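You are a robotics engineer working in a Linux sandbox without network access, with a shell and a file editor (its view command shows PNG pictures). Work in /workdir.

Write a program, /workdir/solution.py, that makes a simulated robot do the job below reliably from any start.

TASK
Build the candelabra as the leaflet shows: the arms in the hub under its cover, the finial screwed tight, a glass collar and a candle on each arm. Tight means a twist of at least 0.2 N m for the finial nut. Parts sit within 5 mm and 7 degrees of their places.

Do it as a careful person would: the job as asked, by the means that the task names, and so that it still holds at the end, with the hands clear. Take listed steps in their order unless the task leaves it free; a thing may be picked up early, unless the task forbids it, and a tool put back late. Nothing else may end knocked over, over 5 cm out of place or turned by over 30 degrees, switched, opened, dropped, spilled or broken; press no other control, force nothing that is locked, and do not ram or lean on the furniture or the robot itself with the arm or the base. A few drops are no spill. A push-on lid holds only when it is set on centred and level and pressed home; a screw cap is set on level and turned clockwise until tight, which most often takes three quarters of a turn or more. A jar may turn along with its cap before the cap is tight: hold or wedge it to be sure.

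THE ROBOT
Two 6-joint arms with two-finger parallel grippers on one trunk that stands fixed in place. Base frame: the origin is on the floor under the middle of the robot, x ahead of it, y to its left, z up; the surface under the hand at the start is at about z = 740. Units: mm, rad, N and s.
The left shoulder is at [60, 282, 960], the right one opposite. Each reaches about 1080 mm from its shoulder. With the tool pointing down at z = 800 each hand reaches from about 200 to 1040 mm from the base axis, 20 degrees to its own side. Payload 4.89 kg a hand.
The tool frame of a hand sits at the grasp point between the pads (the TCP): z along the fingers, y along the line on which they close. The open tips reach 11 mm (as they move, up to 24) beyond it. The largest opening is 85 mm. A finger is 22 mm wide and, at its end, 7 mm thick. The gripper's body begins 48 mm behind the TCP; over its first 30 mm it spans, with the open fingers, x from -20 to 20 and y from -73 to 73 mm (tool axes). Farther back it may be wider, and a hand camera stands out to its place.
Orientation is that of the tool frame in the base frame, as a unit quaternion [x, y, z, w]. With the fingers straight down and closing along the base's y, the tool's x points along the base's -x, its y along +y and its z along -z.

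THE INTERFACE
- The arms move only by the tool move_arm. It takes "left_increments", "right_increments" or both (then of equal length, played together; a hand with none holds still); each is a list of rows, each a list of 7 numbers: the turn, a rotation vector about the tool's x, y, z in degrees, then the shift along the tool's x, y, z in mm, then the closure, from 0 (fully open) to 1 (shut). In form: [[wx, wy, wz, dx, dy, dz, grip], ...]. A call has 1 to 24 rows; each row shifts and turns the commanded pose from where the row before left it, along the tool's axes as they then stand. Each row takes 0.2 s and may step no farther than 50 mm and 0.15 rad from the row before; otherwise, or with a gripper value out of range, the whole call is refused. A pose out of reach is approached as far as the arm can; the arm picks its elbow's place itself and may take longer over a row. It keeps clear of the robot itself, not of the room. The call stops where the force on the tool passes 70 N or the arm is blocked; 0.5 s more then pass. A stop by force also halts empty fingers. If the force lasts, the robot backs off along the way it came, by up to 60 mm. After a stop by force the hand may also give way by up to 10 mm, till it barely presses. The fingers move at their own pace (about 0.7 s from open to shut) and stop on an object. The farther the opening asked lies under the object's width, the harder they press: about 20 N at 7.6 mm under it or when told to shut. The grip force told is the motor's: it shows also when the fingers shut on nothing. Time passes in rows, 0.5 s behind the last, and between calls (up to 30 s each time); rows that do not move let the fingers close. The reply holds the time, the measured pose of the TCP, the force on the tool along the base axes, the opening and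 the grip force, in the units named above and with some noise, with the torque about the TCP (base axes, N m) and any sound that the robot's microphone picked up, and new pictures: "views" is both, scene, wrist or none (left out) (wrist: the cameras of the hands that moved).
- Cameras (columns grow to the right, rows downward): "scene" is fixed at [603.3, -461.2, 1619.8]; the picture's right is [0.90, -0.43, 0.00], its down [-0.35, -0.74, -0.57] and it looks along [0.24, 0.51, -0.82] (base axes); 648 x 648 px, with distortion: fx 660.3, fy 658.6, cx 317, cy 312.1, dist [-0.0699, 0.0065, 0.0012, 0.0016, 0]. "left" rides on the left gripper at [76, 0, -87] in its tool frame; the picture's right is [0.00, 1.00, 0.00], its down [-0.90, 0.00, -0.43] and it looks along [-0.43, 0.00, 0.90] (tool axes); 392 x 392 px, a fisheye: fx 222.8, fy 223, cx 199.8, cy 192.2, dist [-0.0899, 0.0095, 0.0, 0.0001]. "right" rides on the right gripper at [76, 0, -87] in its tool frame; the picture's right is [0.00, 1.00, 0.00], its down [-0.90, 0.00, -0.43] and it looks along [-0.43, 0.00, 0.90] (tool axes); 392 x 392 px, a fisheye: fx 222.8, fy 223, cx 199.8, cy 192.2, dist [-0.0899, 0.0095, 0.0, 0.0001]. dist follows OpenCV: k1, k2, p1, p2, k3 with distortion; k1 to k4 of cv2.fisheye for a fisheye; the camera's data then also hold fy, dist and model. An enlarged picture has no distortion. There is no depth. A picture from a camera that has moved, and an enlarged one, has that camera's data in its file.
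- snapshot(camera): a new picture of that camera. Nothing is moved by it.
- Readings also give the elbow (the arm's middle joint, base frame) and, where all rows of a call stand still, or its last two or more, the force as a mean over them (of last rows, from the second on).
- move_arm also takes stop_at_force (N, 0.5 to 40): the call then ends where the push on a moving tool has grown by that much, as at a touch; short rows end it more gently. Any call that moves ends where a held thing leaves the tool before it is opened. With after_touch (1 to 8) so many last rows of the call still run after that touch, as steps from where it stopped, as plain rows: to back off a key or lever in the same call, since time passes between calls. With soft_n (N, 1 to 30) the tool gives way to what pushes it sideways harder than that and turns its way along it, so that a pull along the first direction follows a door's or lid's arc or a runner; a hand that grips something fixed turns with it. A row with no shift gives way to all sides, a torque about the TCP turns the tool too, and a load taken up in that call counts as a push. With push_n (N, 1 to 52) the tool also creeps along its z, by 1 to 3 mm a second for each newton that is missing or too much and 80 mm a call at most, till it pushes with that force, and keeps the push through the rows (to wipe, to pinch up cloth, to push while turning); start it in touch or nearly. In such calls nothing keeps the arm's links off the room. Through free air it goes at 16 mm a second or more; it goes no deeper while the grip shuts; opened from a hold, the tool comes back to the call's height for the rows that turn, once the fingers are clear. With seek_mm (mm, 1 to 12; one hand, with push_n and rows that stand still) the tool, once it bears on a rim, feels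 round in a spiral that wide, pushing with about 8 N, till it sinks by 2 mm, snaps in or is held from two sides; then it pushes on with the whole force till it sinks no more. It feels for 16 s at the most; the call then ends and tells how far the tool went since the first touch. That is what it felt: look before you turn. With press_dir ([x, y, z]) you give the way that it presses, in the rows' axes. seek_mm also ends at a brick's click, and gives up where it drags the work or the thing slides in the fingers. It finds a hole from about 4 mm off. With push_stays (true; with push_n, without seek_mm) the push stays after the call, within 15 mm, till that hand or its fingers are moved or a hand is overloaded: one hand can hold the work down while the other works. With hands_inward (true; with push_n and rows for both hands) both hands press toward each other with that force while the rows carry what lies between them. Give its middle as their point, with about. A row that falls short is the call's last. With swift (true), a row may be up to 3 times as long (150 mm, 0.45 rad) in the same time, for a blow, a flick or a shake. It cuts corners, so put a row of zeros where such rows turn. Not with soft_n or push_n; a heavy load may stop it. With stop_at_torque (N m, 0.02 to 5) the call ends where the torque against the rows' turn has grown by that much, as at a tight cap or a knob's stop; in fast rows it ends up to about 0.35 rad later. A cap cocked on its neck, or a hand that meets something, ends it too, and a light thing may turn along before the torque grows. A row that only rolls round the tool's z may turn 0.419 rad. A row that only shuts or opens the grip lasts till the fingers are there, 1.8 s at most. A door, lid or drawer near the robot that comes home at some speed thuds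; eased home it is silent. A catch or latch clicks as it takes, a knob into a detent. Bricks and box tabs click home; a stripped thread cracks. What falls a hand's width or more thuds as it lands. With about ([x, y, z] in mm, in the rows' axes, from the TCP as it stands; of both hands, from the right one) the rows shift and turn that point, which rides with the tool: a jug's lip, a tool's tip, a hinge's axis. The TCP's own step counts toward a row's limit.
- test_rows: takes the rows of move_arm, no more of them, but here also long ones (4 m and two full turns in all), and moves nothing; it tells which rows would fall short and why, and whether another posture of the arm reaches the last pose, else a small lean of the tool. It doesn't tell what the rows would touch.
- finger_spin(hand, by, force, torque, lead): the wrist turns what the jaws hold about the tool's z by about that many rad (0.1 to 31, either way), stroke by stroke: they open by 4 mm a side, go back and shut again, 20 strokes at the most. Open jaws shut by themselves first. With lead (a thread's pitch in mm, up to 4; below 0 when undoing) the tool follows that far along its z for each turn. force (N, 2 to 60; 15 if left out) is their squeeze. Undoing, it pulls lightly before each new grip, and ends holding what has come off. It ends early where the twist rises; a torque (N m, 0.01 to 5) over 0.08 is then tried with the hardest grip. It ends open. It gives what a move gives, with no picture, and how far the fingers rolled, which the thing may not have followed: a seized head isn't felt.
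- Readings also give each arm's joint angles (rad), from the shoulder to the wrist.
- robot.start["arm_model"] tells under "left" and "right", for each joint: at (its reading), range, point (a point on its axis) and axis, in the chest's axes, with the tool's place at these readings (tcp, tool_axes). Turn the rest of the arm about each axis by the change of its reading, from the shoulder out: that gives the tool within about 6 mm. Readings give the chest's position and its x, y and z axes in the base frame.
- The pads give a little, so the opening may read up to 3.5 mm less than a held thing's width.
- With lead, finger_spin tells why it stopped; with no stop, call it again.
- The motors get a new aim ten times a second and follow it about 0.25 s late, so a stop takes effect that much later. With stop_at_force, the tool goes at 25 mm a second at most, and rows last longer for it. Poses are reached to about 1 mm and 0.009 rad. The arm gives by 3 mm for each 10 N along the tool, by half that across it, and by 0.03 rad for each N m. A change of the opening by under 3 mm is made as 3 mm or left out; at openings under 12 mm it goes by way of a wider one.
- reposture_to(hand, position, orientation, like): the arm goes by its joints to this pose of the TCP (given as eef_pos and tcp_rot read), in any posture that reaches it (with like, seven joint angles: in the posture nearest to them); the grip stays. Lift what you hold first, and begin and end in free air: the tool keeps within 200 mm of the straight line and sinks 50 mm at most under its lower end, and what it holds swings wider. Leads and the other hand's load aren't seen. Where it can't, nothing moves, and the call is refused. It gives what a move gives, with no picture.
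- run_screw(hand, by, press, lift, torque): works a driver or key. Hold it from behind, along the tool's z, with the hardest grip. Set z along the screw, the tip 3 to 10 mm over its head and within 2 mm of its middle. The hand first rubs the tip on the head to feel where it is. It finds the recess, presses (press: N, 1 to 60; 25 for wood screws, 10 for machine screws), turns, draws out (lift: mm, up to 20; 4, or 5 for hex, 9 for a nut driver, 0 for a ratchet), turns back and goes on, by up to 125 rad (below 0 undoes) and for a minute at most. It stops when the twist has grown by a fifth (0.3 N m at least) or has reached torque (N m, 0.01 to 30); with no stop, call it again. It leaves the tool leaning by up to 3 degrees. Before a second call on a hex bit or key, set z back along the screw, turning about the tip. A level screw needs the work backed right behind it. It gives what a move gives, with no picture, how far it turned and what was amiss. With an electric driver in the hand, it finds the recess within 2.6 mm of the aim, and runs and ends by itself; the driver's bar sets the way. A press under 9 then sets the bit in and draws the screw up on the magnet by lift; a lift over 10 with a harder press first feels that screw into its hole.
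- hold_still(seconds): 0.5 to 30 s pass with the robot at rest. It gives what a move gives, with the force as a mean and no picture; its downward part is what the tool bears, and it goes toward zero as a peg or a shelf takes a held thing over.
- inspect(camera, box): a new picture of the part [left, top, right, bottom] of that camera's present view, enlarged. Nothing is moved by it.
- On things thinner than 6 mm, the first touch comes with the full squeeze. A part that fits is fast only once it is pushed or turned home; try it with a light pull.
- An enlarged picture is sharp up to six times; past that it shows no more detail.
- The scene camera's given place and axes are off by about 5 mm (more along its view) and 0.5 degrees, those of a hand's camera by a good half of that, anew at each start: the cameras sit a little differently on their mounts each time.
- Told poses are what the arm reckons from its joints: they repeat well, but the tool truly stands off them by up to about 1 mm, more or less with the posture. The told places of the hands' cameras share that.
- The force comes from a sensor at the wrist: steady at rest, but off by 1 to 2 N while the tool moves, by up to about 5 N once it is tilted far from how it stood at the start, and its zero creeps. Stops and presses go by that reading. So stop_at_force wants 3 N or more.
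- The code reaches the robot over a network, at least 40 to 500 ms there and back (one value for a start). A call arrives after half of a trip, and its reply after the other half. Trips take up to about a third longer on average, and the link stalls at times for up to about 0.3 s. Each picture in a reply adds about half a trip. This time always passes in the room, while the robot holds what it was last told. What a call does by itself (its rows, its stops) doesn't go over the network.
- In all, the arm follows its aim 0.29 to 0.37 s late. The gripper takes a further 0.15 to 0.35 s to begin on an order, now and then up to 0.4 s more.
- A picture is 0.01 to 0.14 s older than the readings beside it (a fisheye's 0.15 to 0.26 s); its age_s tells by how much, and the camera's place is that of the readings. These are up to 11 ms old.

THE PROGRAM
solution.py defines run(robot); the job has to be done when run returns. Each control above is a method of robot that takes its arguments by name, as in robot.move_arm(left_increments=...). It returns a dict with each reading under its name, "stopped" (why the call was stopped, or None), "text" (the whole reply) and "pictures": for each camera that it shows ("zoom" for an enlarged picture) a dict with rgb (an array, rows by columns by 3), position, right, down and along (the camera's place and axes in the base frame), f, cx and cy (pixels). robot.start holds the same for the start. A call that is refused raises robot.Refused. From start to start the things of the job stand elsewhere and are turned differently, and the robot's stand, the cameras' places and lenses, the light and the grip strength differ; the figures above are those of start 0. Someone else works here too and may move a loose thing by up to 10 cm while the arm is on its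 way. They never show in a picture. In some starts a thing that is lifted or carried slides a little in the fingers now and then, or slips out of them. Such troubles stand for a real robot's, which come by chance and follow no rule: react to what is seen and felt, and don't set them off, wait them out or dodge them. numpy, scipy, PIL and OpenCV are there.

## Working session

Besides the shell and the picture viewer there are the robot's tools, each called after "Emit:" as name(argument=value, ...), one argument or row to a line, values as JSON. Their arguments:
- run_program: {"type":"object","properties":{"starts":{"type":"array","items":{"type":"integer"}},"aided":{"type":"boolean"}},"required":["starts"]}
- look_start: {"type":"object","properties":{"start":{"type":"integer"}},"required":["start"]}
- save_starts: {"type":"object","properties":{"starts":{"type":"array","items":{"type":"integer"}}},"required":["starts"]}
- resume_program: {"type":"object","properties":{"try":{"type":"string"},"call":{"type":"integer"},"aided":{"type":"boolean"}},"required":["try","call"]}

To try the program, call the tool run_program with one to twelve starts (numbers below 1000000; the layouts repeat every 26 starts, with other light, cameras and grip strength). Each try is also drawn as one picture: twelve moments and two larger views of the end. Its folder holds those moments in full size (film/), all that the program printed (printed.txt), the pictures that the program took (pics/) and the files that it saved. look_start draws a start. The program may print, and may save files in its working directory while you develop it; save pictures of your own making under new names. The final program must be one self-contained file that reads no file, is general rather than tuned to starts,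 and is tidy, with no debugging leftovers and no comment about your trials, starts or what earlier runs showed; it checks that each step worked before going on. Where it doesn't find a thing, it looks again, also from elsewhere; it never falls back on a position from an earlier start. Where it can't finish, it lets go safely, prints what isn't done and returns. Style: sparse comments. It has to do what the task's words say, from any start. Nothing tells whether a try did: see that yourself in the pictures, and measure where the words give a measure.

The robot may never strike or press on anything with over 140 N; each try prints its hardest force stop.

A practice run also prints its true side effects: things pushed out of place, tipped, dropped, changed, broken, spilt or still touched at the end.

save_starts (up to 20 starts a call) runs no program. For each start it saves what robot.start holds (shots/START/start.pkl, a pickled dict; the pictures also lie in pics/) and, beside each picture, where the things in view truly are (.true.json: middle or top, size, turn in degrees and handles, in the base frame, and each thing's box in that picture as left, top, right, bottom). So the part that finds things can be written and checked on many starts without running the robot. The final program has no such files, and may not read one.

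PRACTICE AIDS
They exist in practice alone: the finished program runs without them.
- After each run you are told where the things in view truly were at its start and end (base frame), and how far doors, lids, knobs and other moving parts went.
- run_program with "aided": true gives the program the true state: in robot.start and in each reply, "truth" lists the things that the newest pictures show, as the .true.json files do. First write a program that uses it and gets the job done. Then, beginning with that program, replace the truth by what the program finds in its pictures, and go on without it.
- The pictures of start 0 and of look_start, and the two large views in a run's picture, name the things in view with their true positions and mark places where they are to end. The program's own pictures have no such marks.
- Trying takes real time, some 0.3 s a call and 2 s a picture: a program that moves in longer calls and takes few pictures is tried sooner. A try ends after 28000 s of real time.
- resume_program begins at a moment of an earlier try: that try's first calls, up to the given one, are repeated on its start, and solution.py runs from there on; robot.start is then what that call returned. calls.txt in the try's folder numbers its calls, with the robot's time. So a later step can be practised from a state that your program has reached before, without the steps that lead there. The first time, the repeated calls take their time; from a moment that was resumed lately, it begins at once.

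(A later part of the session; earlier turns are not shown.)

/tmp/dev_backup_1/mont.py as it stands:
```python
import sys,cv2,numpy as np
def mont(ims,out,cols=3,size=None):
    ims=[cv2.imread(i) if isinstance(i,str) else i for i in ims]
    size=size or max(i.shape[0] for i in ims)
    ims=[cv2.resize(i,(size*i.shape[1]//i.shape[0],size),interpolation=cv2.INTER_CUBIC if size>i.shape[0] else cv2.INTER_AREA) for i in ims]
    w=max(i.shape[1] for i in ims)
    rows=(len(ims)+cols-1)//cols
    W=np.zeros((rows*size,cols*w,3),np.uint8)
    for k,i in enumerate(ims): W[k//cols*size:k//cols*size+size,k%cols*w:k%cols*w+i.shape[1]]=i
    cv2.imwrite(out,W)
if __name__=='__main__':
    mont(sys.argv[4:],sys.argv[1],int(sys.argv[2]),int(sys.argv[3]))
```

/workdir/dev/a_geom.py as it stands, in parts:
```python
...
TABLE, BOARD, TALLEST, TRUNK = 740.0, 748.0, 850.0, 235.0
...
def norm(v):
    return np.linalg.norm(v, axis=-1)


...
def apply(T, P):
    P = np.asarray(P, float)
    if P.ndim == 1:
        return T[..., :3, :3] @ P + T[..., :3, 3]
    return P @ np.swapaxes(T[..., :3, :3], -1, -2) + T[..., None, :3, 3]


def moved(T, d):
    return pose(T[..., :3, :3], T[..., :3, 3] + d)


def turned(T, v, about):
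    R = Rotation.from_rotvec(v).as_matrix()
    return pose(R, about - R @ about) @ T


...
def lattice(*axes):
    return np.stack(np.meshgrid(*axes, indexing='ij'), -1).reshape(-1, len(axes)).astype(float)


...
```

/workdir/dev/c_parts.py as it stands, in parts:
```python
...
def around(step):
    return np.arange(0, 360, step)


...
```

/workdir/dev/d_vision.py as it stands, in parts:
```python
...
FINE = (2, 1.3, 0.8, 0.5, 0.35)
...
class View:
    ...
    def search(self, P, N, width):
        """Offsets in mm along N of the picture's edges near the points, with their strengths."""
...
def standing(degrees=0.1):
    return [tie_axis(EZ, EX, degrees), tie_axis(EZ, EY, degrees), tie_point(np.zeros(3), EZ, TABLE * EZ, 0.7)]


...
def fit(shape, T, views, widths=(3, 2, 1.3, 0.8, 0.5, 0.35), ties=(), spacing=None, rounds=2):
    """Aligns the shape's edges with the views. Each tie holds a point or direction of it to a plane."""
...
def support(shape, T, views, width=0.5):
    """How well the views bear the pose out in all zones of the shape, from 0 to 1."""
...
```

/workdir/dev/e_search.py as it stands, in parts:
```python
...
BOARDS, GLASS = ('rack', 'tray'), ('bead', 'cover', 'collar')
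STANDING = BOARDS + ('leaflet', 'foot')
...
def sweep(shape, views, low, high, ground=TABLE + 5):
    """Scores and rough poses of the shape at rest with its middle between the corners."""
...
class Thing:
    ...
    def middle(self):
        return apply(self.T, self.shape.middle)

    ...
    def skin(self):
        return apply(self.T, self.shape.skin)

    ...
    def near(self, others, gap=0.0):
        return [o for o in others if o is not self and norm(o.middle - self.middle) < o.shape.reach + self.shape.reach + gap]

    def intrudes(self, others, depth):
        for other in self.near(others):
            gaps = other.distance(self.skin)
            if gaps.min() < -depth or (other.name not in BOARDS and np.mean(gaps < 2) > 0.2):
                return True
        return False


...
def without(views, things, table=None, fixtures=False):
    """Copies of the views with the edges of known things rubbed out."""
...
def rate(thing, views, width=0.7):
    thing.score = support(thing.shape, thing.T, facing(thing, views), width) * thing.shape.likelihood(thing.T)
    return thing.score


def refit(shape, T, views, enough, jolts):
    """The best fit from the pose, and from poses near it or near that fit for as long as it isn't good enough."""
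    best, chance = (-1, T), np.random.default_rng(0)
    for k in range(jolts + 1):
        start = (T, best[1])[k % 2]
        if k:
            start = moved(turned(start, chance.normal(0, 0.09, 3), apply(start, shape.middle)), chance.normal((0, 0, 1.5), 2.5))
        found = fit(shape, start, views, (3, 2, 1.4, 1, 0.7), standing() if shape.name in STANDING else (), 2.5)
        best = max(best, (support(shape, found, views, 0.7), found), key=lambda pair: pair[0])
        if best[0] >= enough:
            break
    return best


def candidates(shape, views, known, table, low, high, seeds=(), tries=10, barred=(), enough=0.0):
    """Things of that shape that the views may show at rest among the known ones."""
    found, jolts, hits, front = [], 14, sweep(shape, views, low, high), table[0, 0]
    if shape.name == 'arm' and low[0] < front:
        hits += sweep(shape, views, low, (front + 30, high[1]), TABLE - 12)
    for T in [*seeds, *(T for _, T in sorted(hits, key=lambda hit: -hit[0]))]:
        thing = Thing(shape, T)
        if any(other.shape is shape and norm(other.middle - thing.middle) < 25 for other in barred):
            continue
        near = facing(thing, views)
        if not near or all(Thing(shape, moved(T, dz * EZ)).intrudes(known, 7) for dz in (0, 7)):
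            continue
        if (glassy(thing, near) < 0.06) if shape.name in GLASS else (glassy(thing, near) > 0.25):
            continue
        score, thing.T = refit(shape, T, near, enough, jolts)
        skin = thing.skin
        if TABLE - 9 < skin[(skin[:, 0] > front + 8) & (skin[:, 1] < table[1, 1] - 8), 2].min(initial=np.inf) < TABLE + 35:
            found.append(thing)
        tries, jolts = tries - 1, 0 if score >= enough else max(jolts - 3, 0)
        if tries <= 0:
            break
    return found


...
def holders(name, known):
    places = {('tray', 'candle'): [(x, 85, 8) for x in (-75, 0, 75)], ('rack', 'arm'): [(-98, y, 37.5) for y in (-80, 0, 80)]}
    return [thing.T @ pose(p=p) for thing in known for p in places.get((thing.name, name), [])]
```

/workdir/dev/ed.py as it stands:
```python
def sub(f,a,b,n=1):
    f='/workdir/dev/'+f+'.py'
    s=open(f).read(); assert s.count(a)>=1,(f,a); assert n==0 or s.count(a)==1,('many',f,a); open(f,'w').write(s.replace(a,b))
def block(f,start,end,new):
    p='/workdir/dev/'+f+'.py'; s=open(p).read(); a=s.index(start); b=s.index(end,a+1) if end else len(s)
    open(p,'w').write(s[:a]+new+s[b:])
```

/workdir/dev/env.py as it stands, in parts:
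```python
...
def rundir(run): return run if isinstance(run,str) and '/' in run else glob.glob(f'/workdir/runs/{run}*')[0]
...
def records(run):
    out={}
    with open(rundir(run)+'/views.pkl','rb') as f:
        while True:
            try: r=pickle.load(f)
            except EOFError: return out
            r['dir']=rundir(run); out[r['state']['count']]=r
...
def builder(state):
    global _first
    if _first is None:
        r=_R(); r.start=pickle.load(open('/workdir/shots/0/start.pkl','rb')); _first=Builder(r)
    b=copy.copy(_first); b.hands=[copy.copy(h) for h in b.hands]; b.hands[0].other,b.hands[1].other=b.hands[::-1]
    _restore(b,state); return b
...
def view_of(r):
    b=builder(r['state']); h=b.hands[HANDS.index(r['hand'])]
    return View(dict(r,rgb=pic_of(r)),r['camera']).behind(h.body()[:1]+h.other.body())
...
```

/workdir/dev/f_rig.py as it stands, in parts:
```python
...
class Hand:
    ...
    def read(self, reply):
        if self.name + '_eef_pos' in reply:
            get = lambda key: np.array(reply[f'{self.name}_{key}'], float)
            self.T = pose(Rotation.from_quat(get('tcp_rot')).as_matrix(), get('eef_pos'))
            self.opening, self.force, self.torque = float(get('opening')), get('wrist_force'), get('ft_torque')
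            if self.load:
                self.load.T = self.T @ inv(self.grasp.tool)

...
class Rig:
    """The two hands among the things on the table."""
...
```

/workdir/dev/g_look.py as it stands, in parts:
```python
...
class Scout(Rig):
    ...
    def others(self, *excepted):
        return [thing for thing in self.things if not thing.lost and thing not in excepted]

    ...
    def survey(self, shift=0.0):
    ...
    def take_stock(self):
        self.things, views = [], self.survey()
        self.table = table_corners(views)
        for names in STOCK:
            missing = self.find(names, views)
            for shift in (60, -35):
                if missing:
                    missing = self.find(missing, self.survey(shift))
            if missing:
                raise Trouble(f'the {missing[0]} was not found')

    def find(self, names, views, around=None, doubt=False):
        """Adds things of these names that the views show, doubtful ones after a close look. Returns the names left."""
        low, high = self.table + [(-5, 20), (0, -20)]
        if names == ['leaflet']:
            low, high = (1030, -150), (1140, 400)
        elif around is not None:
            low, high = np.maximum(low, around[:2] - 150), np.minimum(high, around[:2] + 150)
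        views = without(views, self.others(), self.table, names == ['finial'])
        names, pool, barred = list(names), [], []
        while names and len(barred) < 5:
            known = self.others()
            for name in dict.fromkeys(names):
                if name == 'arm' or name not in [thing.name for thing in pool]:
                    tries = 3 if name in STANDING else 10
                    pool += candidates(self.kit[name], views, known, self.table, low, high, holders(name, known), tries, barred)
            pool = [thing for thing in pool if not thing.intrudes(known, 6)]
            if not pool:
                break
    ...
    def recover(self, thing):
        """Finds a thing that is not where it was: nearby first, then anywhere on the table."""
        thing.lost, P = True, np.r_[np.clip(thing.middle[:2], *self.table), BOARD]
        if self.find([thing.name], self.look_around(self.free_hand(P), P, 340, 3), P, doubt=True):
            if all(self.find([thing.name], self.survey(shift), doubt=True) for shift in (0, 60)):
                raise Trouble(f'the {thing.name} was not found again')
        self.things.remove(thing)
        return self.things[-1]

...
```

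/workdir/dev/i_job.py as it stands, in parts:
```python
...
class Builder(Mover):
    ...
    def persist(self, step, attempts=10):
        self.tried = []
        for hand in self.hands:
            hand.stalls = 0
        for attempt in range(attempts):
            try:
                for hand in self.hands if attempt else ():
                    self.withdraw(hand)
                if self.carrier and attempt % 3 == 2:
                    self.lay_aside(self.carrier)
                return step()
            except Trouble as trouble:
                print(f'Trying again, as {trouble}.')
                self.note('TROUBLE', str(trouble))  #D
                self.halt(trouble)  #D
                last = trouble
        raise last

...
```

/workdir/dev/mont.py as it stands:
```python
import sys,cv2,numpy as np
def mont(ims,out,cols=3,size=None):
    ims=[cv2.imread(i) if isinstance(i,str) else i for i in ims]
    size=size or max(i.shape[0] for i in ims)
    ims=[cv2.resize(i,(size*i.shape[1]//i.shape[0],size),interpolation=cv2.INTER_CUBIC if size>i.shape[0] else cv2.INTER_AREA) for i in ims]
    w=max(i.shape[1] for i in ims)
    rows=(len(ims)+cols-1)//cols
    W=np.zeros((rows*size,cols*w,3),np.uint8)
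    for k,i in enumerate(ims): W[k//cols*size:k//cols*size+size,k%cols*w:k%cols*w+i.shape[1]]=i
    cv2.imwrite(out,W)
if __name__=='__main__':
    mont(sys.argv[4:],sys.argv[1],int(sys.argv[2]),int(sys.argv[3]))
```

```bash
cd /workdir && cat > /tmp/a.py <<'E'
exec(open('/workdir/dev/env.py').read())
Rig.note=lambda *a: None
run='027_start31'; R=records(run)
b=builder(R[167]['state']); t=min([t for t in b.things if t.name=='arm'],key=lambda t:norm(t.middle-[810,301,770]))
Rm=t.T[:3,:3]; print('pitch',np.degrees(np.arcsin(Rm[2,0])),'roll',np.degrees(np.arctan2(Rm[2,1],Rm[2,2])),t.skin[:,2].min(),t.middle)
pickle.dump(t.T,open('/tmp/T31.pkl','wb'))
sh=t.shape
for cs in ([59,62],[82,85],[127,130],[133,136],[142,145],[157,160]):
    V=[view_of(R[c]) for c in cs]; b=builder(R[cs[0]]['state']); known=b.others()
    th=Thing(sh,t.T); clean=without(V,[o for o in th.near(known,100) if o.name not in BOARDS])
    T=fit(sh,t.T,clean,FINE); print(cs,'true support',round(support(sh,T,clean,.7),2),round(support(sh,T,clean,.45),2))
    for g in (5,13):
        hits=sorted(sweep(sh,clean,t.middle[:2]-45,t.middle[:2]+45,TABLE+g),key=lambda h:-h[0])[:4]
        print('  ',g,[(round(float(s),2),round(norm(apply(H,sh.skin)-t.skin).mean(),1)) for s,H in hits])
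E
python3 /tmp/a.py
```

```text
pitch -8.095632699842685 roll 89.65227160773958 749.2153924088072 [809.97 301.15 771.9 ]
[59, 62] true support 0.39 0.34
   5 [(0.16, np.float64(10.6)), (0.15, np.float64(81.1)), (0.14, np.float64(25.4)), (0.14, np.float64(39.5))]
   13 [(0.17, np.float64(6.8)), (0.13, np.float64(77.3)), (0.13, np.float64(76.2)), (0.12, np.float64(83.6))]
[82, 85] true support 0.35 0.33
   5 [(0.18, np.float64(11.1)), (0.15, np.float64(80.8)), (0.14, np.float64(52.9)), (0.14, np.float64(79.0))]
   13 [(0.19, np.float64(6.8)), (0.14, np.float64(25.1)), (0.14, np.float64(82.2)), (0.13, np.float64(78.8))]
[127, 130] true support 0.36 0.31
   5 [(0.17, np.float64(15.2)), (0.15, np.float64(27.1)), (0.14, np.float64(79.7)), (0.13, np.float64(68.8))]
   13 [(0.18, np.float64(6.9)), (0.14, np.float64(77.2)), (0.13, np.float64(33.9)), (0.13, np.float64(58.9))]
[133, 136] true support 0.36 0.33
   5 [(0.2, np.float64(13.4)), (0.14, np.float64(19.2)), (0.13, np.float64(29.3)), (0.12, np.float64(41.7))]
   13 [(0.18, np.float64(9.2)), (0.14, np.float64(26.7)), (0.12, np.float64(78.4)), (0.12, np.float64(78.9))]
[142, 145] true support 0.35 0.29
   5 [(0.17, np.float64(15.1)), (0.16, np.float64(81.5)), (0.15, np.float64(11.9)), (0.14, np.float64(75.4))]
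   13 [(0.17, np.float64(7.8)), (0.16, np.float64(77.8)), (0.14, np.float64(17.0)), (0.13, np.float64(82.2))]
[157, 160] true support 0.38 0.37
   5 [(0.22, np.float64(13.4)), (0.15, np.float64(52.3)), (0.14, np.float64(82.3)), (0.14, np.float64(44.5))]
   13 [(0.21, np.float64(9.3)), (0.15, np.float64(83.0)), (0.14, np.float64(49.3)), (0.14, np.float64(54.8))]
```

```bash
cd /workdir && cat > /tmp/a.py <<'E'
exec(open('/workdir/dev/env.py').read())
Rig.note=lambda *a: None
run='027_start31'; R=records(run); T0=pickle.load(open('/tmp/T31.pkl','rb'))
for cs in ([59,62],[82,85],[127,130],[133,136],[142,145],[157,160]):
    V=[view_of(R[c]) for c in cs]; b=builder(R[cs[0]]['state']); known=b.others(); sh=b.kit['arm']; th=Thing(sh,T0)
    clean=without(V,[o for o in th.near(known,100) if o.name not in BOARDS])
    H=max(sweep(sh,clean,th.middle[:2]-45,th.middle[:2]+45),key=lambda h:h[0])[1]
    err=lambda T: norm(apply(T,sh.skin)-th.skin).mean()
    out=[]
    for widths,rounds in (((3,2,1.4,1,.7),2),((6,4,3,2,1.4,1,.7),2),((4,3,2,1.4,1,.7),4)):
      for a,dz,sz in ((.09,1.5,2.5),(.16,4,5)):
        g=np.random.default_rng(1); ok=0; t0=time.time()
        for k in range(12):
            S=moved(turned(H,g.normal(0,a,3),apply(H,sh.middle)),g.normal((0,0,dz),(2.5,2.5,sz)))
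            ok+=err(fit(sh,S,clean,widths,(),2.5,rounds))<2.5
        out.append(f'{ok}({(time.time()-t0)/12:.2f})')
    print(cs,out)
E
python3 /tmp/a.py
```

```text
[59, 62] ['0(0.08)', '1(0.08)', '1(0.11)', '1(0.11)', '1(0.11)', '1(0.10)']
[82, 85] ['0(0.08)', '1(0.08)', '1(0.11)', '1(0.11)', '1(0.10)', '1(0.10)']
[127, 130] ['0(0.07)', '0(0.08)', '0(0.11)', '0(0.10)', '1(0.10)', '1(0.10)']
[133, 136] ['0(0.07)', '0(0.07)', '0(0.10)', '1(0.10)', '0(0.10)', '0(0.10)']
[142, 145] ['0(0.08)', '0(0.07)', '0(0.11)', '0(0.12)', '0(0.11)', '0(0.11)']
[157, 160] ['0(0.08)', '0(0.07)', '0(0.11)', '0(0.11)', '2(0.11)', '1(0.11)']
```

```bash
cd /workdir && cat > /tmp/a.py <<'E'
exec(open('/workdir/dev/env.py').read())
Rig.note=lambda *a: None
run='027_start31'; R=records(run); T0=pickle.load(open('/tmp/T31.pkl','rb'))
def vicinity(shape,T,views,steps=np.arange(-24,25,8)):
    near=copy.copy(shape); near.rests=Rotation.from_rotvec(np.radians(lattice(steps,steps,(-8,-4,0,4,8)))).as_matrix()@T[:3,:3]
    m=apply(T,shape.middle)[:2]
    return sorted([h for g in (0,5,10,15) for h in sweep(near,views,m-15,m+15,TABLE+g)],key=lambda h:-h[0])
for cs in ([59,62],[82,85],[127,130],[133,136],[142,145],[157,160]):
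    V=[view_of(R[c]) for c in cs]; b=builder(R[cs[0]]['state']); known=b.others(); sh=b.kit['arm']; th=Thing(sh,T0)
    clean=without(V,[o for o in th.near(known,100) if o.name not in BOARDS])
    t0=time.time(); H=max(sweep(sh,clean,th.middle[:2]-45,th.middle[:2]+45),key=lambda h:h[0])[1]; t1=time.time()
    err=lambda T: round(float(norm(apply(T,sh.skin)-th.skin).mean()),1)
    hits=vicinity(sh,H,clean)[:4]; t2=time.time()
    print(cs,round(t1-t0,1),round(t2-t1,1),[(round(float(s),2),err(T),err(fit(sh,T,clean,(3,2,1.4,1,.7),(),2.5))) for s,T in hits])
E
python3 /tmp/a.py
```

```text
[59, 62] 2.4 0.1 [(0.23, 3.8, 0.4), (0.22, 1.6, 0.4), (0.21, 10.1, 5.1), (0.2, 5.0, 0.4)]
[82, 85] 0.5 0.1 [(0.24, 4.2, 0.8), (0.23, 1.6, 0.8), (0.22, 7.4, 0.8), (0.21, 6.2, 0.8)]
[127, 130] 0.3 0.1 [(0.22, 1.8, 0.4), (0.21, 4.7, 0.4), (0.21, 4.5, 0.4), (0.2, 7.1, 0.4)]
[133, 136] 0.3 0.1 [(0.24, 2.0, 0.6), (0.23, 8.8, 7.2), (0.23, 3.9, 0.6), (0.2, 5.2, 2.1)]
[142, 145] 0.3 0.1 [(0.18, 16.1, 17.6), (0.17, 10.5, 9.8), (0.17, 15.7, 16.5), (0.17, 10.0, 8.6)]
[157, 160] 0.2 0.1 [(0.25, 1.8, 0.6), (0.25, 8.2, 1.4), (0.25, 3.9, 0.6), (0.23, 4.5, 0.6)]
```

```bash
cd /workdir && python3 - <<'E'
import sys; sys.path.insert(0,'dev')
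from ed import *
block('e_search','def refit(','def candidates(','''def vicinity(shape, T, views):
    """The likeliest rough poses near T, on the table or propped up on something."""
    near, steps, middle = copy.copy(shape), np.arange(-24, 25, 8), apply(T, shape.middle)[:2]
    near.rests = Rotation.from_rotvec(np.radians(lattice(steps, steps, steps[1:-1] / 2))).as_matrix() @ T[:3, :3]
    hits = [hit for prop in (0, 5, 10, 15) for hit in sweep(near, views, middle - 15, middle + 15, TABLE + prop)]
    return [rough for _, rough in sorted(hits, key=lambda hit: -hit[0])]


def refit(shape, T, views, enough, retries):
    """The best fit from the pose, and from poses near it or near that fit for as long as it isn't good enough."""
    def starts():
        yield T
        yield from vicinity(shape, T, views)[:4]
        for k in itertools.count():
            start = (best[1], T)[k % 2]
            yield moved(turned(start, chance.normal(0, 0.09, 3), apply(start, shape.middle)), chance.normal((0, 0, 1.5), 2.5))

    best, chance = (-1, T), np.random.default_rng(0)
    for start in itertools.islice(starts(), retries + 1):
        found = fit(shape, start, views, (3, 2, 1.4, 1, 0.7), standing() if shape.name in STANDING else (), 2.5)
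        best = max(best, (support(shape, found, views, 0.7), found), key=lambda pair: pair[0])
        if best[0] >= enough:
            break
    return best


''')
sub('e_search',"seeds=(), tries=10, barred=(), enough=0.0):","seeds=(), tries=10, barred=(), enough=0.0, retries=16):")
sub('e_search',"    found, jolts, hits, front = [], 14, sweep(shape, views, low, high), table[0, 0]","    found, hits, front = [], sweep(shape, views, low, high), table[0, 0]")
sub('e_search',"refit(shape, T, near, enough, jolts)","refit(shape, T, near, enough, retries)")
sub('e_search',"tries, jolts = tries - 1, 0 if score >= enough else max(jolts - 3, 0)","tries, retries = tries - 1, min(retries, 3) if score >= enough else max(retries - 4, 3)")
E
cat dev/ed.py; grep -n "def candidates" -A24 dev/e_search.py
cat > /tmp/a.py <<'E'
exec(open('/workdir/dev/env.py').read())
import re
Rig.note=lambda *a: None
for run in sys.argv[1:]:
    R=records(run); ks=sorted(R); d=rundir(run)
    fs=sorted(glob.glob(d+'/state_*.pkl'),key=lambda f:int(re.findall(r'_(\d+)\.pkl',f)[0]))
    b=builder(pickle.load(open(fs[0],'rb')))
    cs=[k for k in ks if k<=34]; cs=[k for k in cs if R[k]['f']<900][-14:]
    V=[view_of(R[c]) for c in cs]
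    arms=[t for t in b.things if t.name=='arm']
    first=[builder(R[k]['state']) for k in ks if any(n=='foot' for n,*_ in R[k]['state']['things'])][0]
    known=[t for t in b.things if t.name not in('arm','finial','foot')]+[t for t in first.things if t.name=='foot']
    clean=without(V,known,b.table); low,high=b.table+[(-5,20),(0,-20)]
    for enough in (0,.3):
        t0=time.time(); pool=candidates(b.kit['arm'],clean,known,b.table,low,high,holders('arm',known),12,(),enough,3)
        pool=[t for t in pool if not t.intrudes(known,6)]
        err=[min(norm(t.skin-a.skin).mean() for a in arms) for t in pool]
        print(run,len(V),enough,f'{time.time()-t0:.0f}s',' '.join(f'{s:.2f}/{e:.0f}' for s,e in sorted(zip([rate(t,clean) for t in pool],err),reverse=True)[:8]),flush=True)
    records.cache_clear()
E
(python3 /tmp/a.py 027_start31 027_start30 027_start36 027_start38 > /tmp/o1 2>&1 &  python3 /tmp/a.py 027_start37 027_start9 027_start28 027_start32 > /tmp/o2 2>&1; wait); cat /tmp/o1 /tmp/o2
```

```text
def sub(f,a,b,n=1):
    f='/workdir/dev/'+f+'.py'
    s=open(f).read(); assert s.count(a)>=1,(f,a); assert n==0 or s.count(a)==1,('many',f,a); open(f,'w').write(s.replace(a,b))
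def block(f,start,end,new):
    p='/workdir/dev/'+f+'.py'; s=open(p).read(); a=s.index(start); b=s.index(end,a+1) if end else len(s)
    open(p,'w').write(s[:a]+new+s[b:])
215:def candidates(shape, views, known, table, low, high, seeds=(), tries=10, barred=(), enough=0.0, retries=16):
216-    """Things of that shape that the views may show at rest among the known ones."""
217-    found, hits, front = [], sweep(shape, views, low, high), table[0, 0]
218-    if shape.name == 'arm' and low[0] < front:
219-        hits += sweep(shape, views, low, (front + 30, high[1]), TABLE - 12)
220-    for T in [*seeds, *(T for _, T in sorted(hits, key=lambda hit: -hit[0]))]:
221-        thing = Thing(shape, T)
222-        if any(other.shape is shape and norm(other.middle - thing.middle) < 25 for other in barred):
223-            continue
224-        near = facing(thing, views)
225-        if not near or all(Thing(shape, moved(T, dz * EZ)).intrudes(known, 7) for dz in (0, 7)):
226-            continue
227-        if (glassy(thing, near) < 0.06) if shape.name in GLASS else (glassy(thing, near) > 0.25):
228-            continue
229-        score, thing.T = refit(shape, T, near, enough, retries)
230-        skin = thing.skin
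231-        if TABLE - 9 < skin[(skin[:, 0] > front + 8) & (skin[:, 1] < table[1, 1] - 8), 2].min(initial=np.inf) < TABLE + 35:
232-            found.append(thing)
233-        tries, retries = tries - 1, min(retries, 3) if score >= enough else max(retries - 4, 3)
234-        if tries <= 0:
235-            break
236-    return found
237-
238-
239-def bores(bead, views):
027_start31 14 0 20s 0.21/1 0.20/2 0.19/2 0.12/34 0.11/74 0.11/18 0.10/79 0.07/23
027_start31 14 0.3 24s 0.21/1 0.21/1 0.20/1 0.19/2 0.14/8 0.12/70 0.12/34 0.11/74
027_start30 14 0 11s 0.29/4 0.26/2 0.22/3 0.21/82 0.17/194 0.11/61 0.04/37 0.04/64
027_start30 14 0.3 14s 0.29/4 0.26/2 0.25/184 0.22/3 0.21/82 0.21/82 0.16/81 0.16/81
027_start36 14 0 13s 0.29/2 0.28/7 0.28/7 0.23/2 0.23/2 0.23/2 0.19/2 0.19/3
027_start36 14 0.3 18s 0.29/2 0.29/7 0.29/2 0.23/2 0.23/2 0.23/2 0.23/2 0.23/2
027_start38 14 0 14s 0.29/2 0.29/2 0.26/3 0.19/10 0.09/59 0.09/24 0.08/81 0.06/127
027_start38 14 0.3 17s 0.29/2 0.29/2 0.29/2 0.26/3 0.22/3 0.22/4 0.09/56 0.09/81
027_start37 14 0 17s 0.31/10 0.27/1 0.26/1 0.26/1 0.26/1 0.08/31 0.06/36 0.05/55
027_start37 14 0.3 16s 0.31/10 0.27/1 0.27/1 0.26/1 0.26/1 0.26/1 0.12/68 0.09/78
027_start9 14 0 11s 0.23/1 0.23/2 0.17/4 0.16/6 0.13/76 0.11/3 0.10/168 0.05/78
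027_start9 14 0.3 15s 0.23/1 0.23/2 0.22/1 0.18/4 0.17/6 0.17/6 0.16/73 0.10/168
027_start28 14 0 12s 0.25/2 0.19/5 0.17/1 0.08/40 0.08/79 0.08/55 0.08/59 0.07/65
027_start28 14 0.3 16s 0.25/2 0.19/6 0.17/1 0.13/67 0.09/53 0.09/68 0.09/47 0.08/79
027_start32 14 0 13s 0.25/5 0.16/14 0.15/14 0.12/53 0.11/65 0.10/36 0.09/65 0.04/74
027_start32 14 0.3 14s 0.25/4 0.19/21 0.16/14 0.15/14 0.11/65 0.10/70 0.10/67 0.09/71
```

```bash
cd /workdir && python3 - <<'E'
import sys; sys.path.insert(0,'dev')
from ed import *
sub('e_search',"min(retries, 3) if score >= enough else max(retries - 4, 3)","0 if score >= enough else round(0.7 * retries)")
sub('e_search',"barred=(), enough=0.0, retries=16):","barred=(), enough=0.0):")
sub('e_search',"    found, hits, front = [], sweep(shape, views, low, high), table[0, 0]","    found, retries, hits, front = [], 16, sweep(shape, views, low, high), table[0, 0]")
E
(timeout 560 python3 dev/reexamine.py arm,finial,cover,hub 027_start31 027_start30 > /tmp/o1 2>&1 &  timeout 560 python3 dev/reexamine.py arm,finial,cover,hub,collar,candle 027_start9 027_start28 027_start37 > /tmp/o2 2>&1; wait); cat /tmp/o1 /tmp/o2
```

```text
027_start31 40co:Y0.54(0.53)/1 47ar:Y0.35(0.35)/2 53ar:Y0.29(0.28)/2 62ar:Y0.34(0.31)/2 72ar:n/563 78ar:n/698 85ar:Y0.33(0.29)/2 94ar:Y0.34(0.33)/2 130ar:Y0.31(0.29)/2 136ar:Y0.32(0.31)/2 145ar:Y0.29(0.25)/2 154ar:n/79 160ar:Y0.33(0.28)/2 170fi:Y0.42(0.41)/1 245hu:Y0.61(0.61)/1 286ar:Y0.33(0.33)/2 345ar:Y0.29(0.26)/1 390ar:Y0.34(0.34)/2 438co:Y0.52(0.52)/1 476fi:Y0.44(0.44)/1
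027_start30 40ar:Y0.35(0.34)/2 46ar:Y0.39(0.37)/1 52ar:Y0.35(0.34)/1 59fi:Y0.42(0.42)/1 119hu:Y0.58(0.55)/1 146ar:Y0.34(0.33)/1 191ar:Y0.37(0.33)/1 235ar:Y0.35(0.34)/2 281co:Y0.52(0.45)/1 306fi:Y0.40(0.40)/1
027_start9 40ar:Y0.35(0.29)/1 46ar:Y0.32(0.30)/1 52ar:Y0.34(0.33)/1 59fi:Y0.43(0.43)/1 131hu:Y0.60(0.59)/0 170ar:Y0.35(0.25)/1 215ar:Y0.33(0.32)/1 247ar:Y0.33(0.32)/1 292co:Y0.45(0.44)/1 331fi:Y0.43(0.41)/1 431co:Y0.67(0.65)/1 469co:Y0.65(0.65)/1 493co:Y0.68(0.66)/1 517ca:Y0.45(0.21)/1 566ca:Y0.43(0.18)/1 597ca:Y0.47(0.22)/1
027_start28 49ar:Y0.33(0.31)/1 55ar:Y0.36(0.35)/1 61ar:Y0.31(0.31)/1 67fi:n/794 73fi:n/793 79fi:n/751 85fi:n/789 92fi:Y0.38(0.35)/0 164hu:Y0.51(0.50)/1 189ar:Y0.33(0.32)/1 222ar:Y0.28(0.26)/1 270ar:Y0.30(0.29)/0 296ar:Y0.32(0.31)/1 341co:Y0.44(0.42)/0 366fi:Y0.41(0.39)/0 425co:Y0.63(0.62)/0 450co:Y0.66(0.63)/0 474co:Y0.67(0.66)/0 498ca:Y0.37(0.20)/1 535ca:Y0.39(0.16)/0 566ca:Y0.38(0.22)/1
027_start37 40ar:Y0.41(0.40)/1 46ar:Y0.41(0.31)/1 53fi:Y0.42(0.42)/1 126hu:Y0.61(0.61)/0 174ar:Y0.37(0.26)/1 218ar:Y0.36(0.35)/1 254ar:Y0.36(0.36)/1 280ar:n/5 328co:Y0.58(0.59)/1 367fi:Y0.43(0.43)/1 471co:Y0.70(0.68)/1 509co:Y0.63(0.60)/0 533co:Y0.73(0.72)/0 557ca:Y0.42(0.17)/1 605ca:Y0.45(0.18)/1 641ca:Y0.47(0.17)/1
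```

```bash
cd /workdir && awk '$1>=254 && $1<=300' runs/027_start37/log.txt | cut -c1-190; awk '$1>=61 && $1<=92' runs/027_start28/log.txt | cut -c1-160
```

```text
 254   675s examined arm (([677.69 515.18 762.55], 48.11, 0.36), ([675.92 522.27 768.61], 48.34, 0.16), ([703.29 493.43 757.33], 62.42, 0.09))
 254   675s    truth arm at [677.69 515.18 762.55] err [0.69 0.18 0.55] tilt 48.11 49 yaw -72.72 -72.00
 254   675s take arm left (11.50, 0.00, 10) 37.50 48.11 0.00
 258   681s recheck [0.18 -0.44 0.02] 0.47
 261   685s gripped arm 12.00 [0.50 1.10 2.00] 23.20
 262   687s set on arm left [685.70 120.86 857.13] 29.50 0.24
 263   689s TROUBLE the arm slipped out of the fingers
 263   689s CHECKPOINT trouble 5 t= 551.40
 274   708s found arm [704.66 484.00 764.44] 0.16
 280   720s examined arm (([706.90 482.53 768.96], 101.64, 0.38), ([712.32 497.33 767.59], 46.65, 0.06), ([703.86 471.01 758.22], 109.30, 0.05))
 280   720s    truth arm at [706.90 482.53 768.96] err [-0.10 -0.47 -0.04] tilt 101.64 102 yaw -52.53 -53.00
 280   723s take arm left (25, 1.10, 770) 51 12.53 90.00
 284   731s recheck [0.29 0.84 0.48] 0.38
 287   735s gripped arm 25.60 [0.10 -1.60 -0.70] 22.80
 288   738s hand over left [677.47 -99.40 875.43] (11.50, 0.00, 11)
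 295   754s measured arm 0.39 [0.52 0.20 -0.41] [-0.02 0.53 -0.01]
 295   754s    truth arm at [719.70 -80.39 880.59] err [-0.30 -0.39 0.59] tilt 44.64 44 yaw 30.15 30.00
 298   759s gripped arm 12.00 [1.10 -1.40 1.70] 22.70
  61   350s examined arm (([794.50 435.16 761.29], 85.42, 0.31), ([794.50 435.16 761.29], 85.42, 0.31), ([807.89 469.97 767.87], 95.54, 0.08))
  61   350s    truth arm at [794.50 435.16 761.29] err [-0.50 0.16 0.29] tilt 85.42 85 yaw 64.49 65.00
  61   362s found finial [907.13 492.70 744.71] 0.19
  67   373s examined finial (([880.11 513.35 762.33], 70.30, 0.10), ([904.16 490.68 748.55], 117.39, 0.03))
  67   374s found finial [887.79 496.46 758.49] 0.16
  73   382s examined finial ()
  73   385s found finial [775.38 473.76 764.64] 0.10
  79   396s examined finial (([819.48 518.42 755.56], 95.88, 0.10), ([770.51 484.06 760.46], 66.75, 0.07), ([771.59 483.81 759.37], 66.31, 0.03))
  79   398s found finial [802.42 508.80 770.87] 0.13
  85   409s examined finial ()
  85   413s found finial [692.17 -279.46 762.91] 0.10
  92   422s examined finial (([698.15 -273.19 761.27], 89.74, 0.38), ([698.15 -273.19 761.27], 89.74, 0.38), ([704.16 -293.23 755.38], 116.61, 0.09))
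  92   422s    truth finial at [698.15 -273.19 761.27] err [0.15 -0.19 0.27] tilt 89.74 90 yaw -142.28 127.00
```

```bash
cd /workdir && cat > /tmp/a.py <<'E'
exec(open('/workdir/dev/env.py').read())
import re
for d in sorted(glob.glob('/workdir/runs/0[12]*_start*')):
    if not os.path.exists(d+'/log.txt'): continue
    L=open(d+'/log.txt').read().splitlines()
    for i,l in enumerate(L):
        if 'slipped' in l:
            name=l.split()[4]; c=int(l.split()[0])
            try:
                s=pickle.load(open(f'{d}/state_{c}.pkl','rb')); b=builder(s); t=[t for t in b.things if t.lost][0]; at=np.round(t.middle)
            except Exception as e: at=None
            land=next((re.search(r'at (\[.*?\])',m)[1] for m in L[i:] if ' truth '+name in m),None)
            print(d[-11:],c,name,'after',' '.join(L[i-1].split()[2:5]),'slip at',at,'landed',land)
E
python3 /tmp/a.py; grep -h "put down foot" runs/02[57]*/log.txt | cut -c1-70 | sort -k6 | awk '{print $6,$7,$8}' | tr '\n' ';'
```

```text
/018_start0 181 arm after set on arm slip at [789. 362. 889.] landed [744.37 410.92 760.96]
/019_start2 367 finial after set on finial slip at [663.  -8. 895.] landed [660.51 -19.20 759.76]
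/019_start2 616 collar after set on collar slip at [ 780. -193.  887.] landed [796.83 -227.17 756.96]
025_start10 243 arm after hand over left slip at [720. 291. 934.] landed [846.72 201.03 753.30]
025_start10 317 cover after set on cover slip at [666. -85. 900.] landed [665.64 -86.50 757.09]
025_start10 343 cover after set on cover slip at [669. -85. 900.] landed [668.63 -66.86 758.13]
025_start11 121 hub after set on hub slip at [771. 228. 896.] landed [803.29 267.03 765.76]
025_start12 169 arm after set on arm slip at [757. 269. 918.] landed [726.15 232.56 758.30]
025_start12 452 collar after set on collar slip at [ 693. -304.  880.] landed [685.40 -312.19 757.95]
026_start29 109 bead after set on bead slip at [665. 373. 874.] landed [654.15 426.65 763.95]
026_start29 700 collar after set on collar slip at [ 723. -156.  882.] landed [718.90 -182.19 757.05]
027_start28 279 arm after hand over left slip at [798. 427. 978.] landed [807.93 507.55 760.56]
027_start37 263 arm after set on arm slip at [712. 416. 942.] landed [706.90 482.53 768.96]
027_start38 318 arm after hand over left slip at [600. 457. 891.] landed None
[686.00 100.00 740.00];[686.00 110.00 740.00];[686.00 110.00 740.00];[686.00 120.00 740.00];[686.00 120.00 740.00];[686.00 130.00 740.00];[686.00 130.00 740.00];[686.00 140.00 740.00];[686.00 140.00 740.00];[686.00 210.00 740.00];[686.00 60.00 740.00];[686.00 60.00 740.00];[686.00 80.00 740.00];[686.00 80.00 740.00];[689.00 -90.00 740.00];[689.00 100.00 740.00];[689.00 100.00 740.00];[689.00 210.00 740.00];
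```

```bash
cd /workdir && python3 - <<'E'
import sys; sys.path.insert(0,'dev')
from ed import *
sub('g_look',"missing = self.find(missing, self.survey(shift))","missing = self.find(missing, self.survey(shift), patience=10)")
sub('g_look',"def find(self, names, views, around=None, doubt=False):","def find(self, names, views, near=None, doubt=False, patience=5):")
sub('g_look',"""        elif around is not None:
            low, high = np.maximum(low, around[:2] - 150), np.minimum(high, around[:2] + 150)""","""        elif near is not None:
            low, high = np.maximum(low, near[:2] - 150), np.minimum(high, near[:2] + 150)""")
sub('g_look',"while names and len(barred) < 5:","while names and len(barred) < patience:")
sub('g_look',"self.survey(shift), doubt=True) for shift in (0, 60)):","self.survey(shift), doubt=True, patience=8) for shift in (0, 60)):")
sub('i_job',"            except Trouble as trouble:\n                print(f'Trying","            except (Trouble, ValueError) as trouble:\n                print(f'Trying")
sub('i_job',"    except Trouble as trouble:\n        print(f'Stopped","    except Exception as trouble:\n        print(f'Stopped")
E
awk 'length>128 && !/#D$/ {print FILENAME":"FNR": "$0}' dev/[a-i]_*.py | sed 's#dev/##' | wc -l;  awk 'length>120 && !/#D$/' dev/[a-i]_*.py | wc -l; python3 -m pyflakes --version; python3 -m black --version
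```

```text
20
60
python3.13: No module named pyflakes
python3.13: No module named black
```

```bash
cd /workdir && awk 'length>120 && !/#D$/ {print FILENAME":"FNR": "$0}' dev/[a-i]_*.py | sed 's#dev/##; s#_[a-z]*.py##'
```

```text
a:129:         """Tool poses from stop to stop, a share of the longest row apart. The joints go straight, or else that point of the tool."""
a:132:             return tools if point is None else moved(tools, between(apply(self.forward(stops)[0], point), s) - apply(tools, point))
a:159:         slack = np.min([(self.UPPER + self.FORE - 10 - span) / 50, (span - 300) / 50, (room - 4) / 20, (ahead - TRUNK) / 50,
b:167:                 picks.append(np.searchsorted(np.cumsum(share), (np.arange(PROBES) + 0.3 + 0.2 * k) / PROBES * share.sum()))
c:30:     foot = Shape('foot', 3.0).lathe([(0, 0), (60, 0), (60, 5.8), (48, 10.5, 0), (36, 15.5, 0), (19.9, 21.6, 1), (8.5, 27, 0),
c:41:     hub.finish(zones=('r', 11, 26), usual=(0, 28), rests=np.r_[(np.r_[flat, tipped][:, None] @ spins).reshape(-1, 3, 3), attitudes([90], around(15)),
c:46:     arm.lathe([(0, -0.4), (4.5, -0.4, 0.5), (18, 7.75, 0.7), (18, PAN), (12.5, PAN, 0.5), (12.5, CUP_RIM), (10.9, CUP_RIM),
c:51:     cover = Shape('cover').lathe([(4.6, 1.5), (6.2, 0), (27, 0), (27.3, 5), (26.2, 11), (22.3, 16.5, 0), (18.3, 20.5, 0),
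c:54:     collar = Shape('collar').lathe([(13.45, 1.5), (15, 0), (19, 0, 0), (24.4, 3, 0), (28.1, 8, 0), (29, 14, 0), (27.2, 20),
c:57:     finial = Shape('finial', 1.5).lathe([(0, 12), (3.8, 12, 0.3), (3.8, 1), (5.4, 0), (10.8, 0, 0), (13.8, 2.25), (13.8, 15.4),
c:66:         rack.box((-47, y - 8, 8), (-31, y + 8, 13), 0.5).box((-108.5, y - 9, 8), (-87.5, y + 9, 29), 0.5).socket((-98, y, 29), 19, 1.0)
c:101:         shape.crease(resample([(half, y + side * 1.3, tip - length), (half, y + side * 1.3, tip - corner)], 1.5), EZ, EX, EX, 1.0)
c:103:         shape.solids.append(lambda P, c=(0, y + side * 3.2, tip - length / 2 - 1): box_distance(P, c, (half, 3.2, length / 2 - 1)))
c:119:             boxes.append((pose(np.c_[side, np.cross(along, side), along], (a + b) / 2), (wide / 2, thick / 2, norm(b - a) / 2), room))
c:198:             'foot': (140, 8, (12,)), 'bead': (23, 51, (11, 7)), 'hub': (22, 58, (8, 4)), 'cover': (6, 54, (3.5, 1.5, -0.5)),
d:174:     return fit(shape, T, [view], (3,) + FINE, leash(shape, T, (3, 3, 0.05), degrees, np.c_[np.cross(across, ray), across, ray]))
e:8: STOCK = (['leaflet'], ['rack', 'tray'], ['foot'], ['collar'] * 3 + ['cover', 'bead'], ['hub'], ['candle'] * 3, ['arm'] * 3,
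e:26:         image = cv2.remap(cv2.GaussianBlur(view.image, (0, 0), blur), uv, None, cv2.INTER_LINEAR, borderMode=cv2.BORDER_REPLICATE)
e:105:         return [o for o in others if o is not self and norm(o.middle - self.middle) < o.shape.reach + self.shape.reach + gap]
e:204:             yield moved(turned(start, chance.normal(0, 0.09, 3), apply(start, shape.middle)), chance.normal((0, 0, 1.5), 2.5))
e:231:         if TABLE - 9 < skin[(skin[:, 0] > front + 8) & (skin[:, 1] < table[1, 1] - 8), 2].min(initial=np.inf) < TABLE + 35:
e:249:             found += [pose(flip, bead.middle - flip @ shape.middle) for flip in best @ rot(EX, [0, 180]) if dark.max() > 0.05]
e:255:     """How plainly the most direct view shows the end of the bore, which is chamfered on the underside; and its slant."""
e:264:     places = {('tray', 'candle'): [(x, 85, 8) for x in (-75, 0, 75)], ('rack', 'arm'): [(-98, y, 37.5) for y in (-80, 0, 80)]}
f:41:         return np.where(slack < margin, np.inf, 3 * np.maximum(1 - slack, 0) ** 2 + (angle(tools[..., :3, 2], -EZ) / 40) ** 2)
f:59:     gaps = np.minimum(least_gaps(apply(tools, claw.skin), claw.room, things), least_gaps(hand.chain.balls(q), Ball.reach + 5, things))
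f:141:         """The stops of ways to the goal: none, then over ever greater heights, then nearer the shoulder, then to all sides."""
f:154:         """Tool poses of a clear way to the goal, or None. If it can, it passes over all loose things and keeps a load over the table."""
f:172:                 if (self.clearance(hand, tools, things) >= np.minimum((gaps + 0.12 * bool(care) * norm(away)).min(1), 15)).all():
f:210:         fits = [fit(pads, pose(p=shift * MOUNT[:3, 2]), views, (3, 2, 1.3, 0.8, 0.5, 0.35, 0.25, 0.25), rounds=3) for shift in (0, 6, -6)]
f:214:         """Brings the camera to where it sees the point well, from the given side or another than those of the eyes taken."""
g:6: SURE = {'foot': 0.2, 'collar': 0.35, 'cover': 0.25, 'bead': 0.33, 'hub': 0.25, 'candle': 0.24, 'arm': 0.22, 'finial': 0.24}
g:60:                     pool += candidates(self.kit[name], views, known, self.table, low, high, holders(name, known), tries, barred)
g:65:                 housed = thing.name == 'candle' and any(norm(T[:3, 3] - thing.T[:3, 3]) < 8 for T in holders('candle', known))
g:95:             pool = candidates(shape, clean, known, self.table, P[:2] - 45, P[:2] + 45, seeds, 6, enough=1.5 * SURE[thing.name])
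g:130:             views += self.look_around(hand, apply(goals[0], shape.middle), 2 * shape.reach + 70, count, views, self.built)
g:161:         return view.changed(camera=inv(D) @ view.camera) if score > 0.2 and norm(apply(D, group.middle) - group.middle) < 2.5 else None
g:167:         """Tells whether the first anchor is about where it was; to follow it updates its pose, and those that it bears."""
g:169:         turns = {'foot': 0.02, 'hub': (0.1, 0.1, 4), 'arm': (0.1, 0.1, 2) if len(views) < 2 else (0.6, 0.6, 2)}[seat.name]
g:204:                       for turn in (0, 0.1, -0.1, 0.22, -0.22, 0.4, -0.4, 0.6, -0.6) for x in (0, 5, -5) for z in (0, 5, 11, -5)]
g:225:                 pool = candidates(foot.shape, without(views, loose, self.table), loose, self.table, P - 150, P + 150, tries=4)
g:229:                 turns = [turned(pose(p=shift), np.radians(a) * EZ, foot.middle + shift) for a in around(4 if self.built[2:] else 360)]
g:239:                 seen = [self.track([arm], [view.behind(t for t in self.built if t is not arm) for view in views]) for arm in arms]
h:56:         return widest(width, lambda opening: room(hand, back(tool, APPROACH), opening, things).min() >= self.gap, margins)
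h:59:         """The goals at which the hand can set the part on from above and let go, each with that opening and its cost."""
h:67:             if opening and room(hand, above(tools[k], np.linspace(0, rise, 7)), grasp.width, self.things).min() >= self.gap:
h:76:         return self.once((hand.name, grasp.kind), lambda: next(self.settings(hand, grasp, self.place.goals, self.place.depth + HOVER), None))
h:81:         gaps = np.min([thing.distance(P + h * EZ) - 25 * (thing.name not in BOARDS) for thing in self.things for h in (0, 100)], 0)
h:82:         cost = norm(P - self.thing.middle) / 200 + np.maximum(90 - gaps, 0) / 25 + np.max([norm(P - h.chain.base) for h in self.scout.hands], 0) / 80
h:91:         return next((setting for spot in self.once('spots', self.spots) for setting in self.settings(hand, grasp, moved(goals, spot), 25)), None)
h:111:             gaps.append(np.min(gripper(round(still.width)).distance(skin[near]) - np.tile(claw.room, (3, 1))[near], initial=25))
h:138:             if room(giver, gives, 85, self.things).min() >= 24 and room(taker, takes, 85, self.things + limbs).min() >= 24:
h:167:                     grasp.width, lambda w: room(hand, back(tools[k], APPROACH), w, things).min() >= self.gap, (26, 18, 11))
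i:92:         if self.clearance(taker, back(thing.T @ grasp.tool, APPROACH), giver.body(giver.T, giver.grasp.width)).min() < -1:
i:189:         places = [place for place in places if all(norm(place.point - thing.T[:3, 3]) > 15 for thing in self.made(name))]
i:218:         """Takes up such a part and returns the hand; or None, if one sat in its place already or had to be freed first."""
i:338:         """Slides the held part down to its seat, feeling for the hole if it meets the rim. Tells whether it got there."""
i:341:         marks = np.unique(np.r_[np.arange(-7, 5, 1.0), np.arange(5, place.depth - 5, 4.0), np.arange(-5, 5, 1.0) + place.depth])[::-1]
i:343:             self.follow(hand, place.lifted(spin, marks[marks < place.height(thing)]) @ hand.grasp.tool, stop_at_force=force)
i:362:         ties = [tie_point(np.zeros(3), axis, thing.T[:3, 3], 0.8) for axis in np.eye(3)] + leash(thing.shape, thing.T, 20, 2)
```

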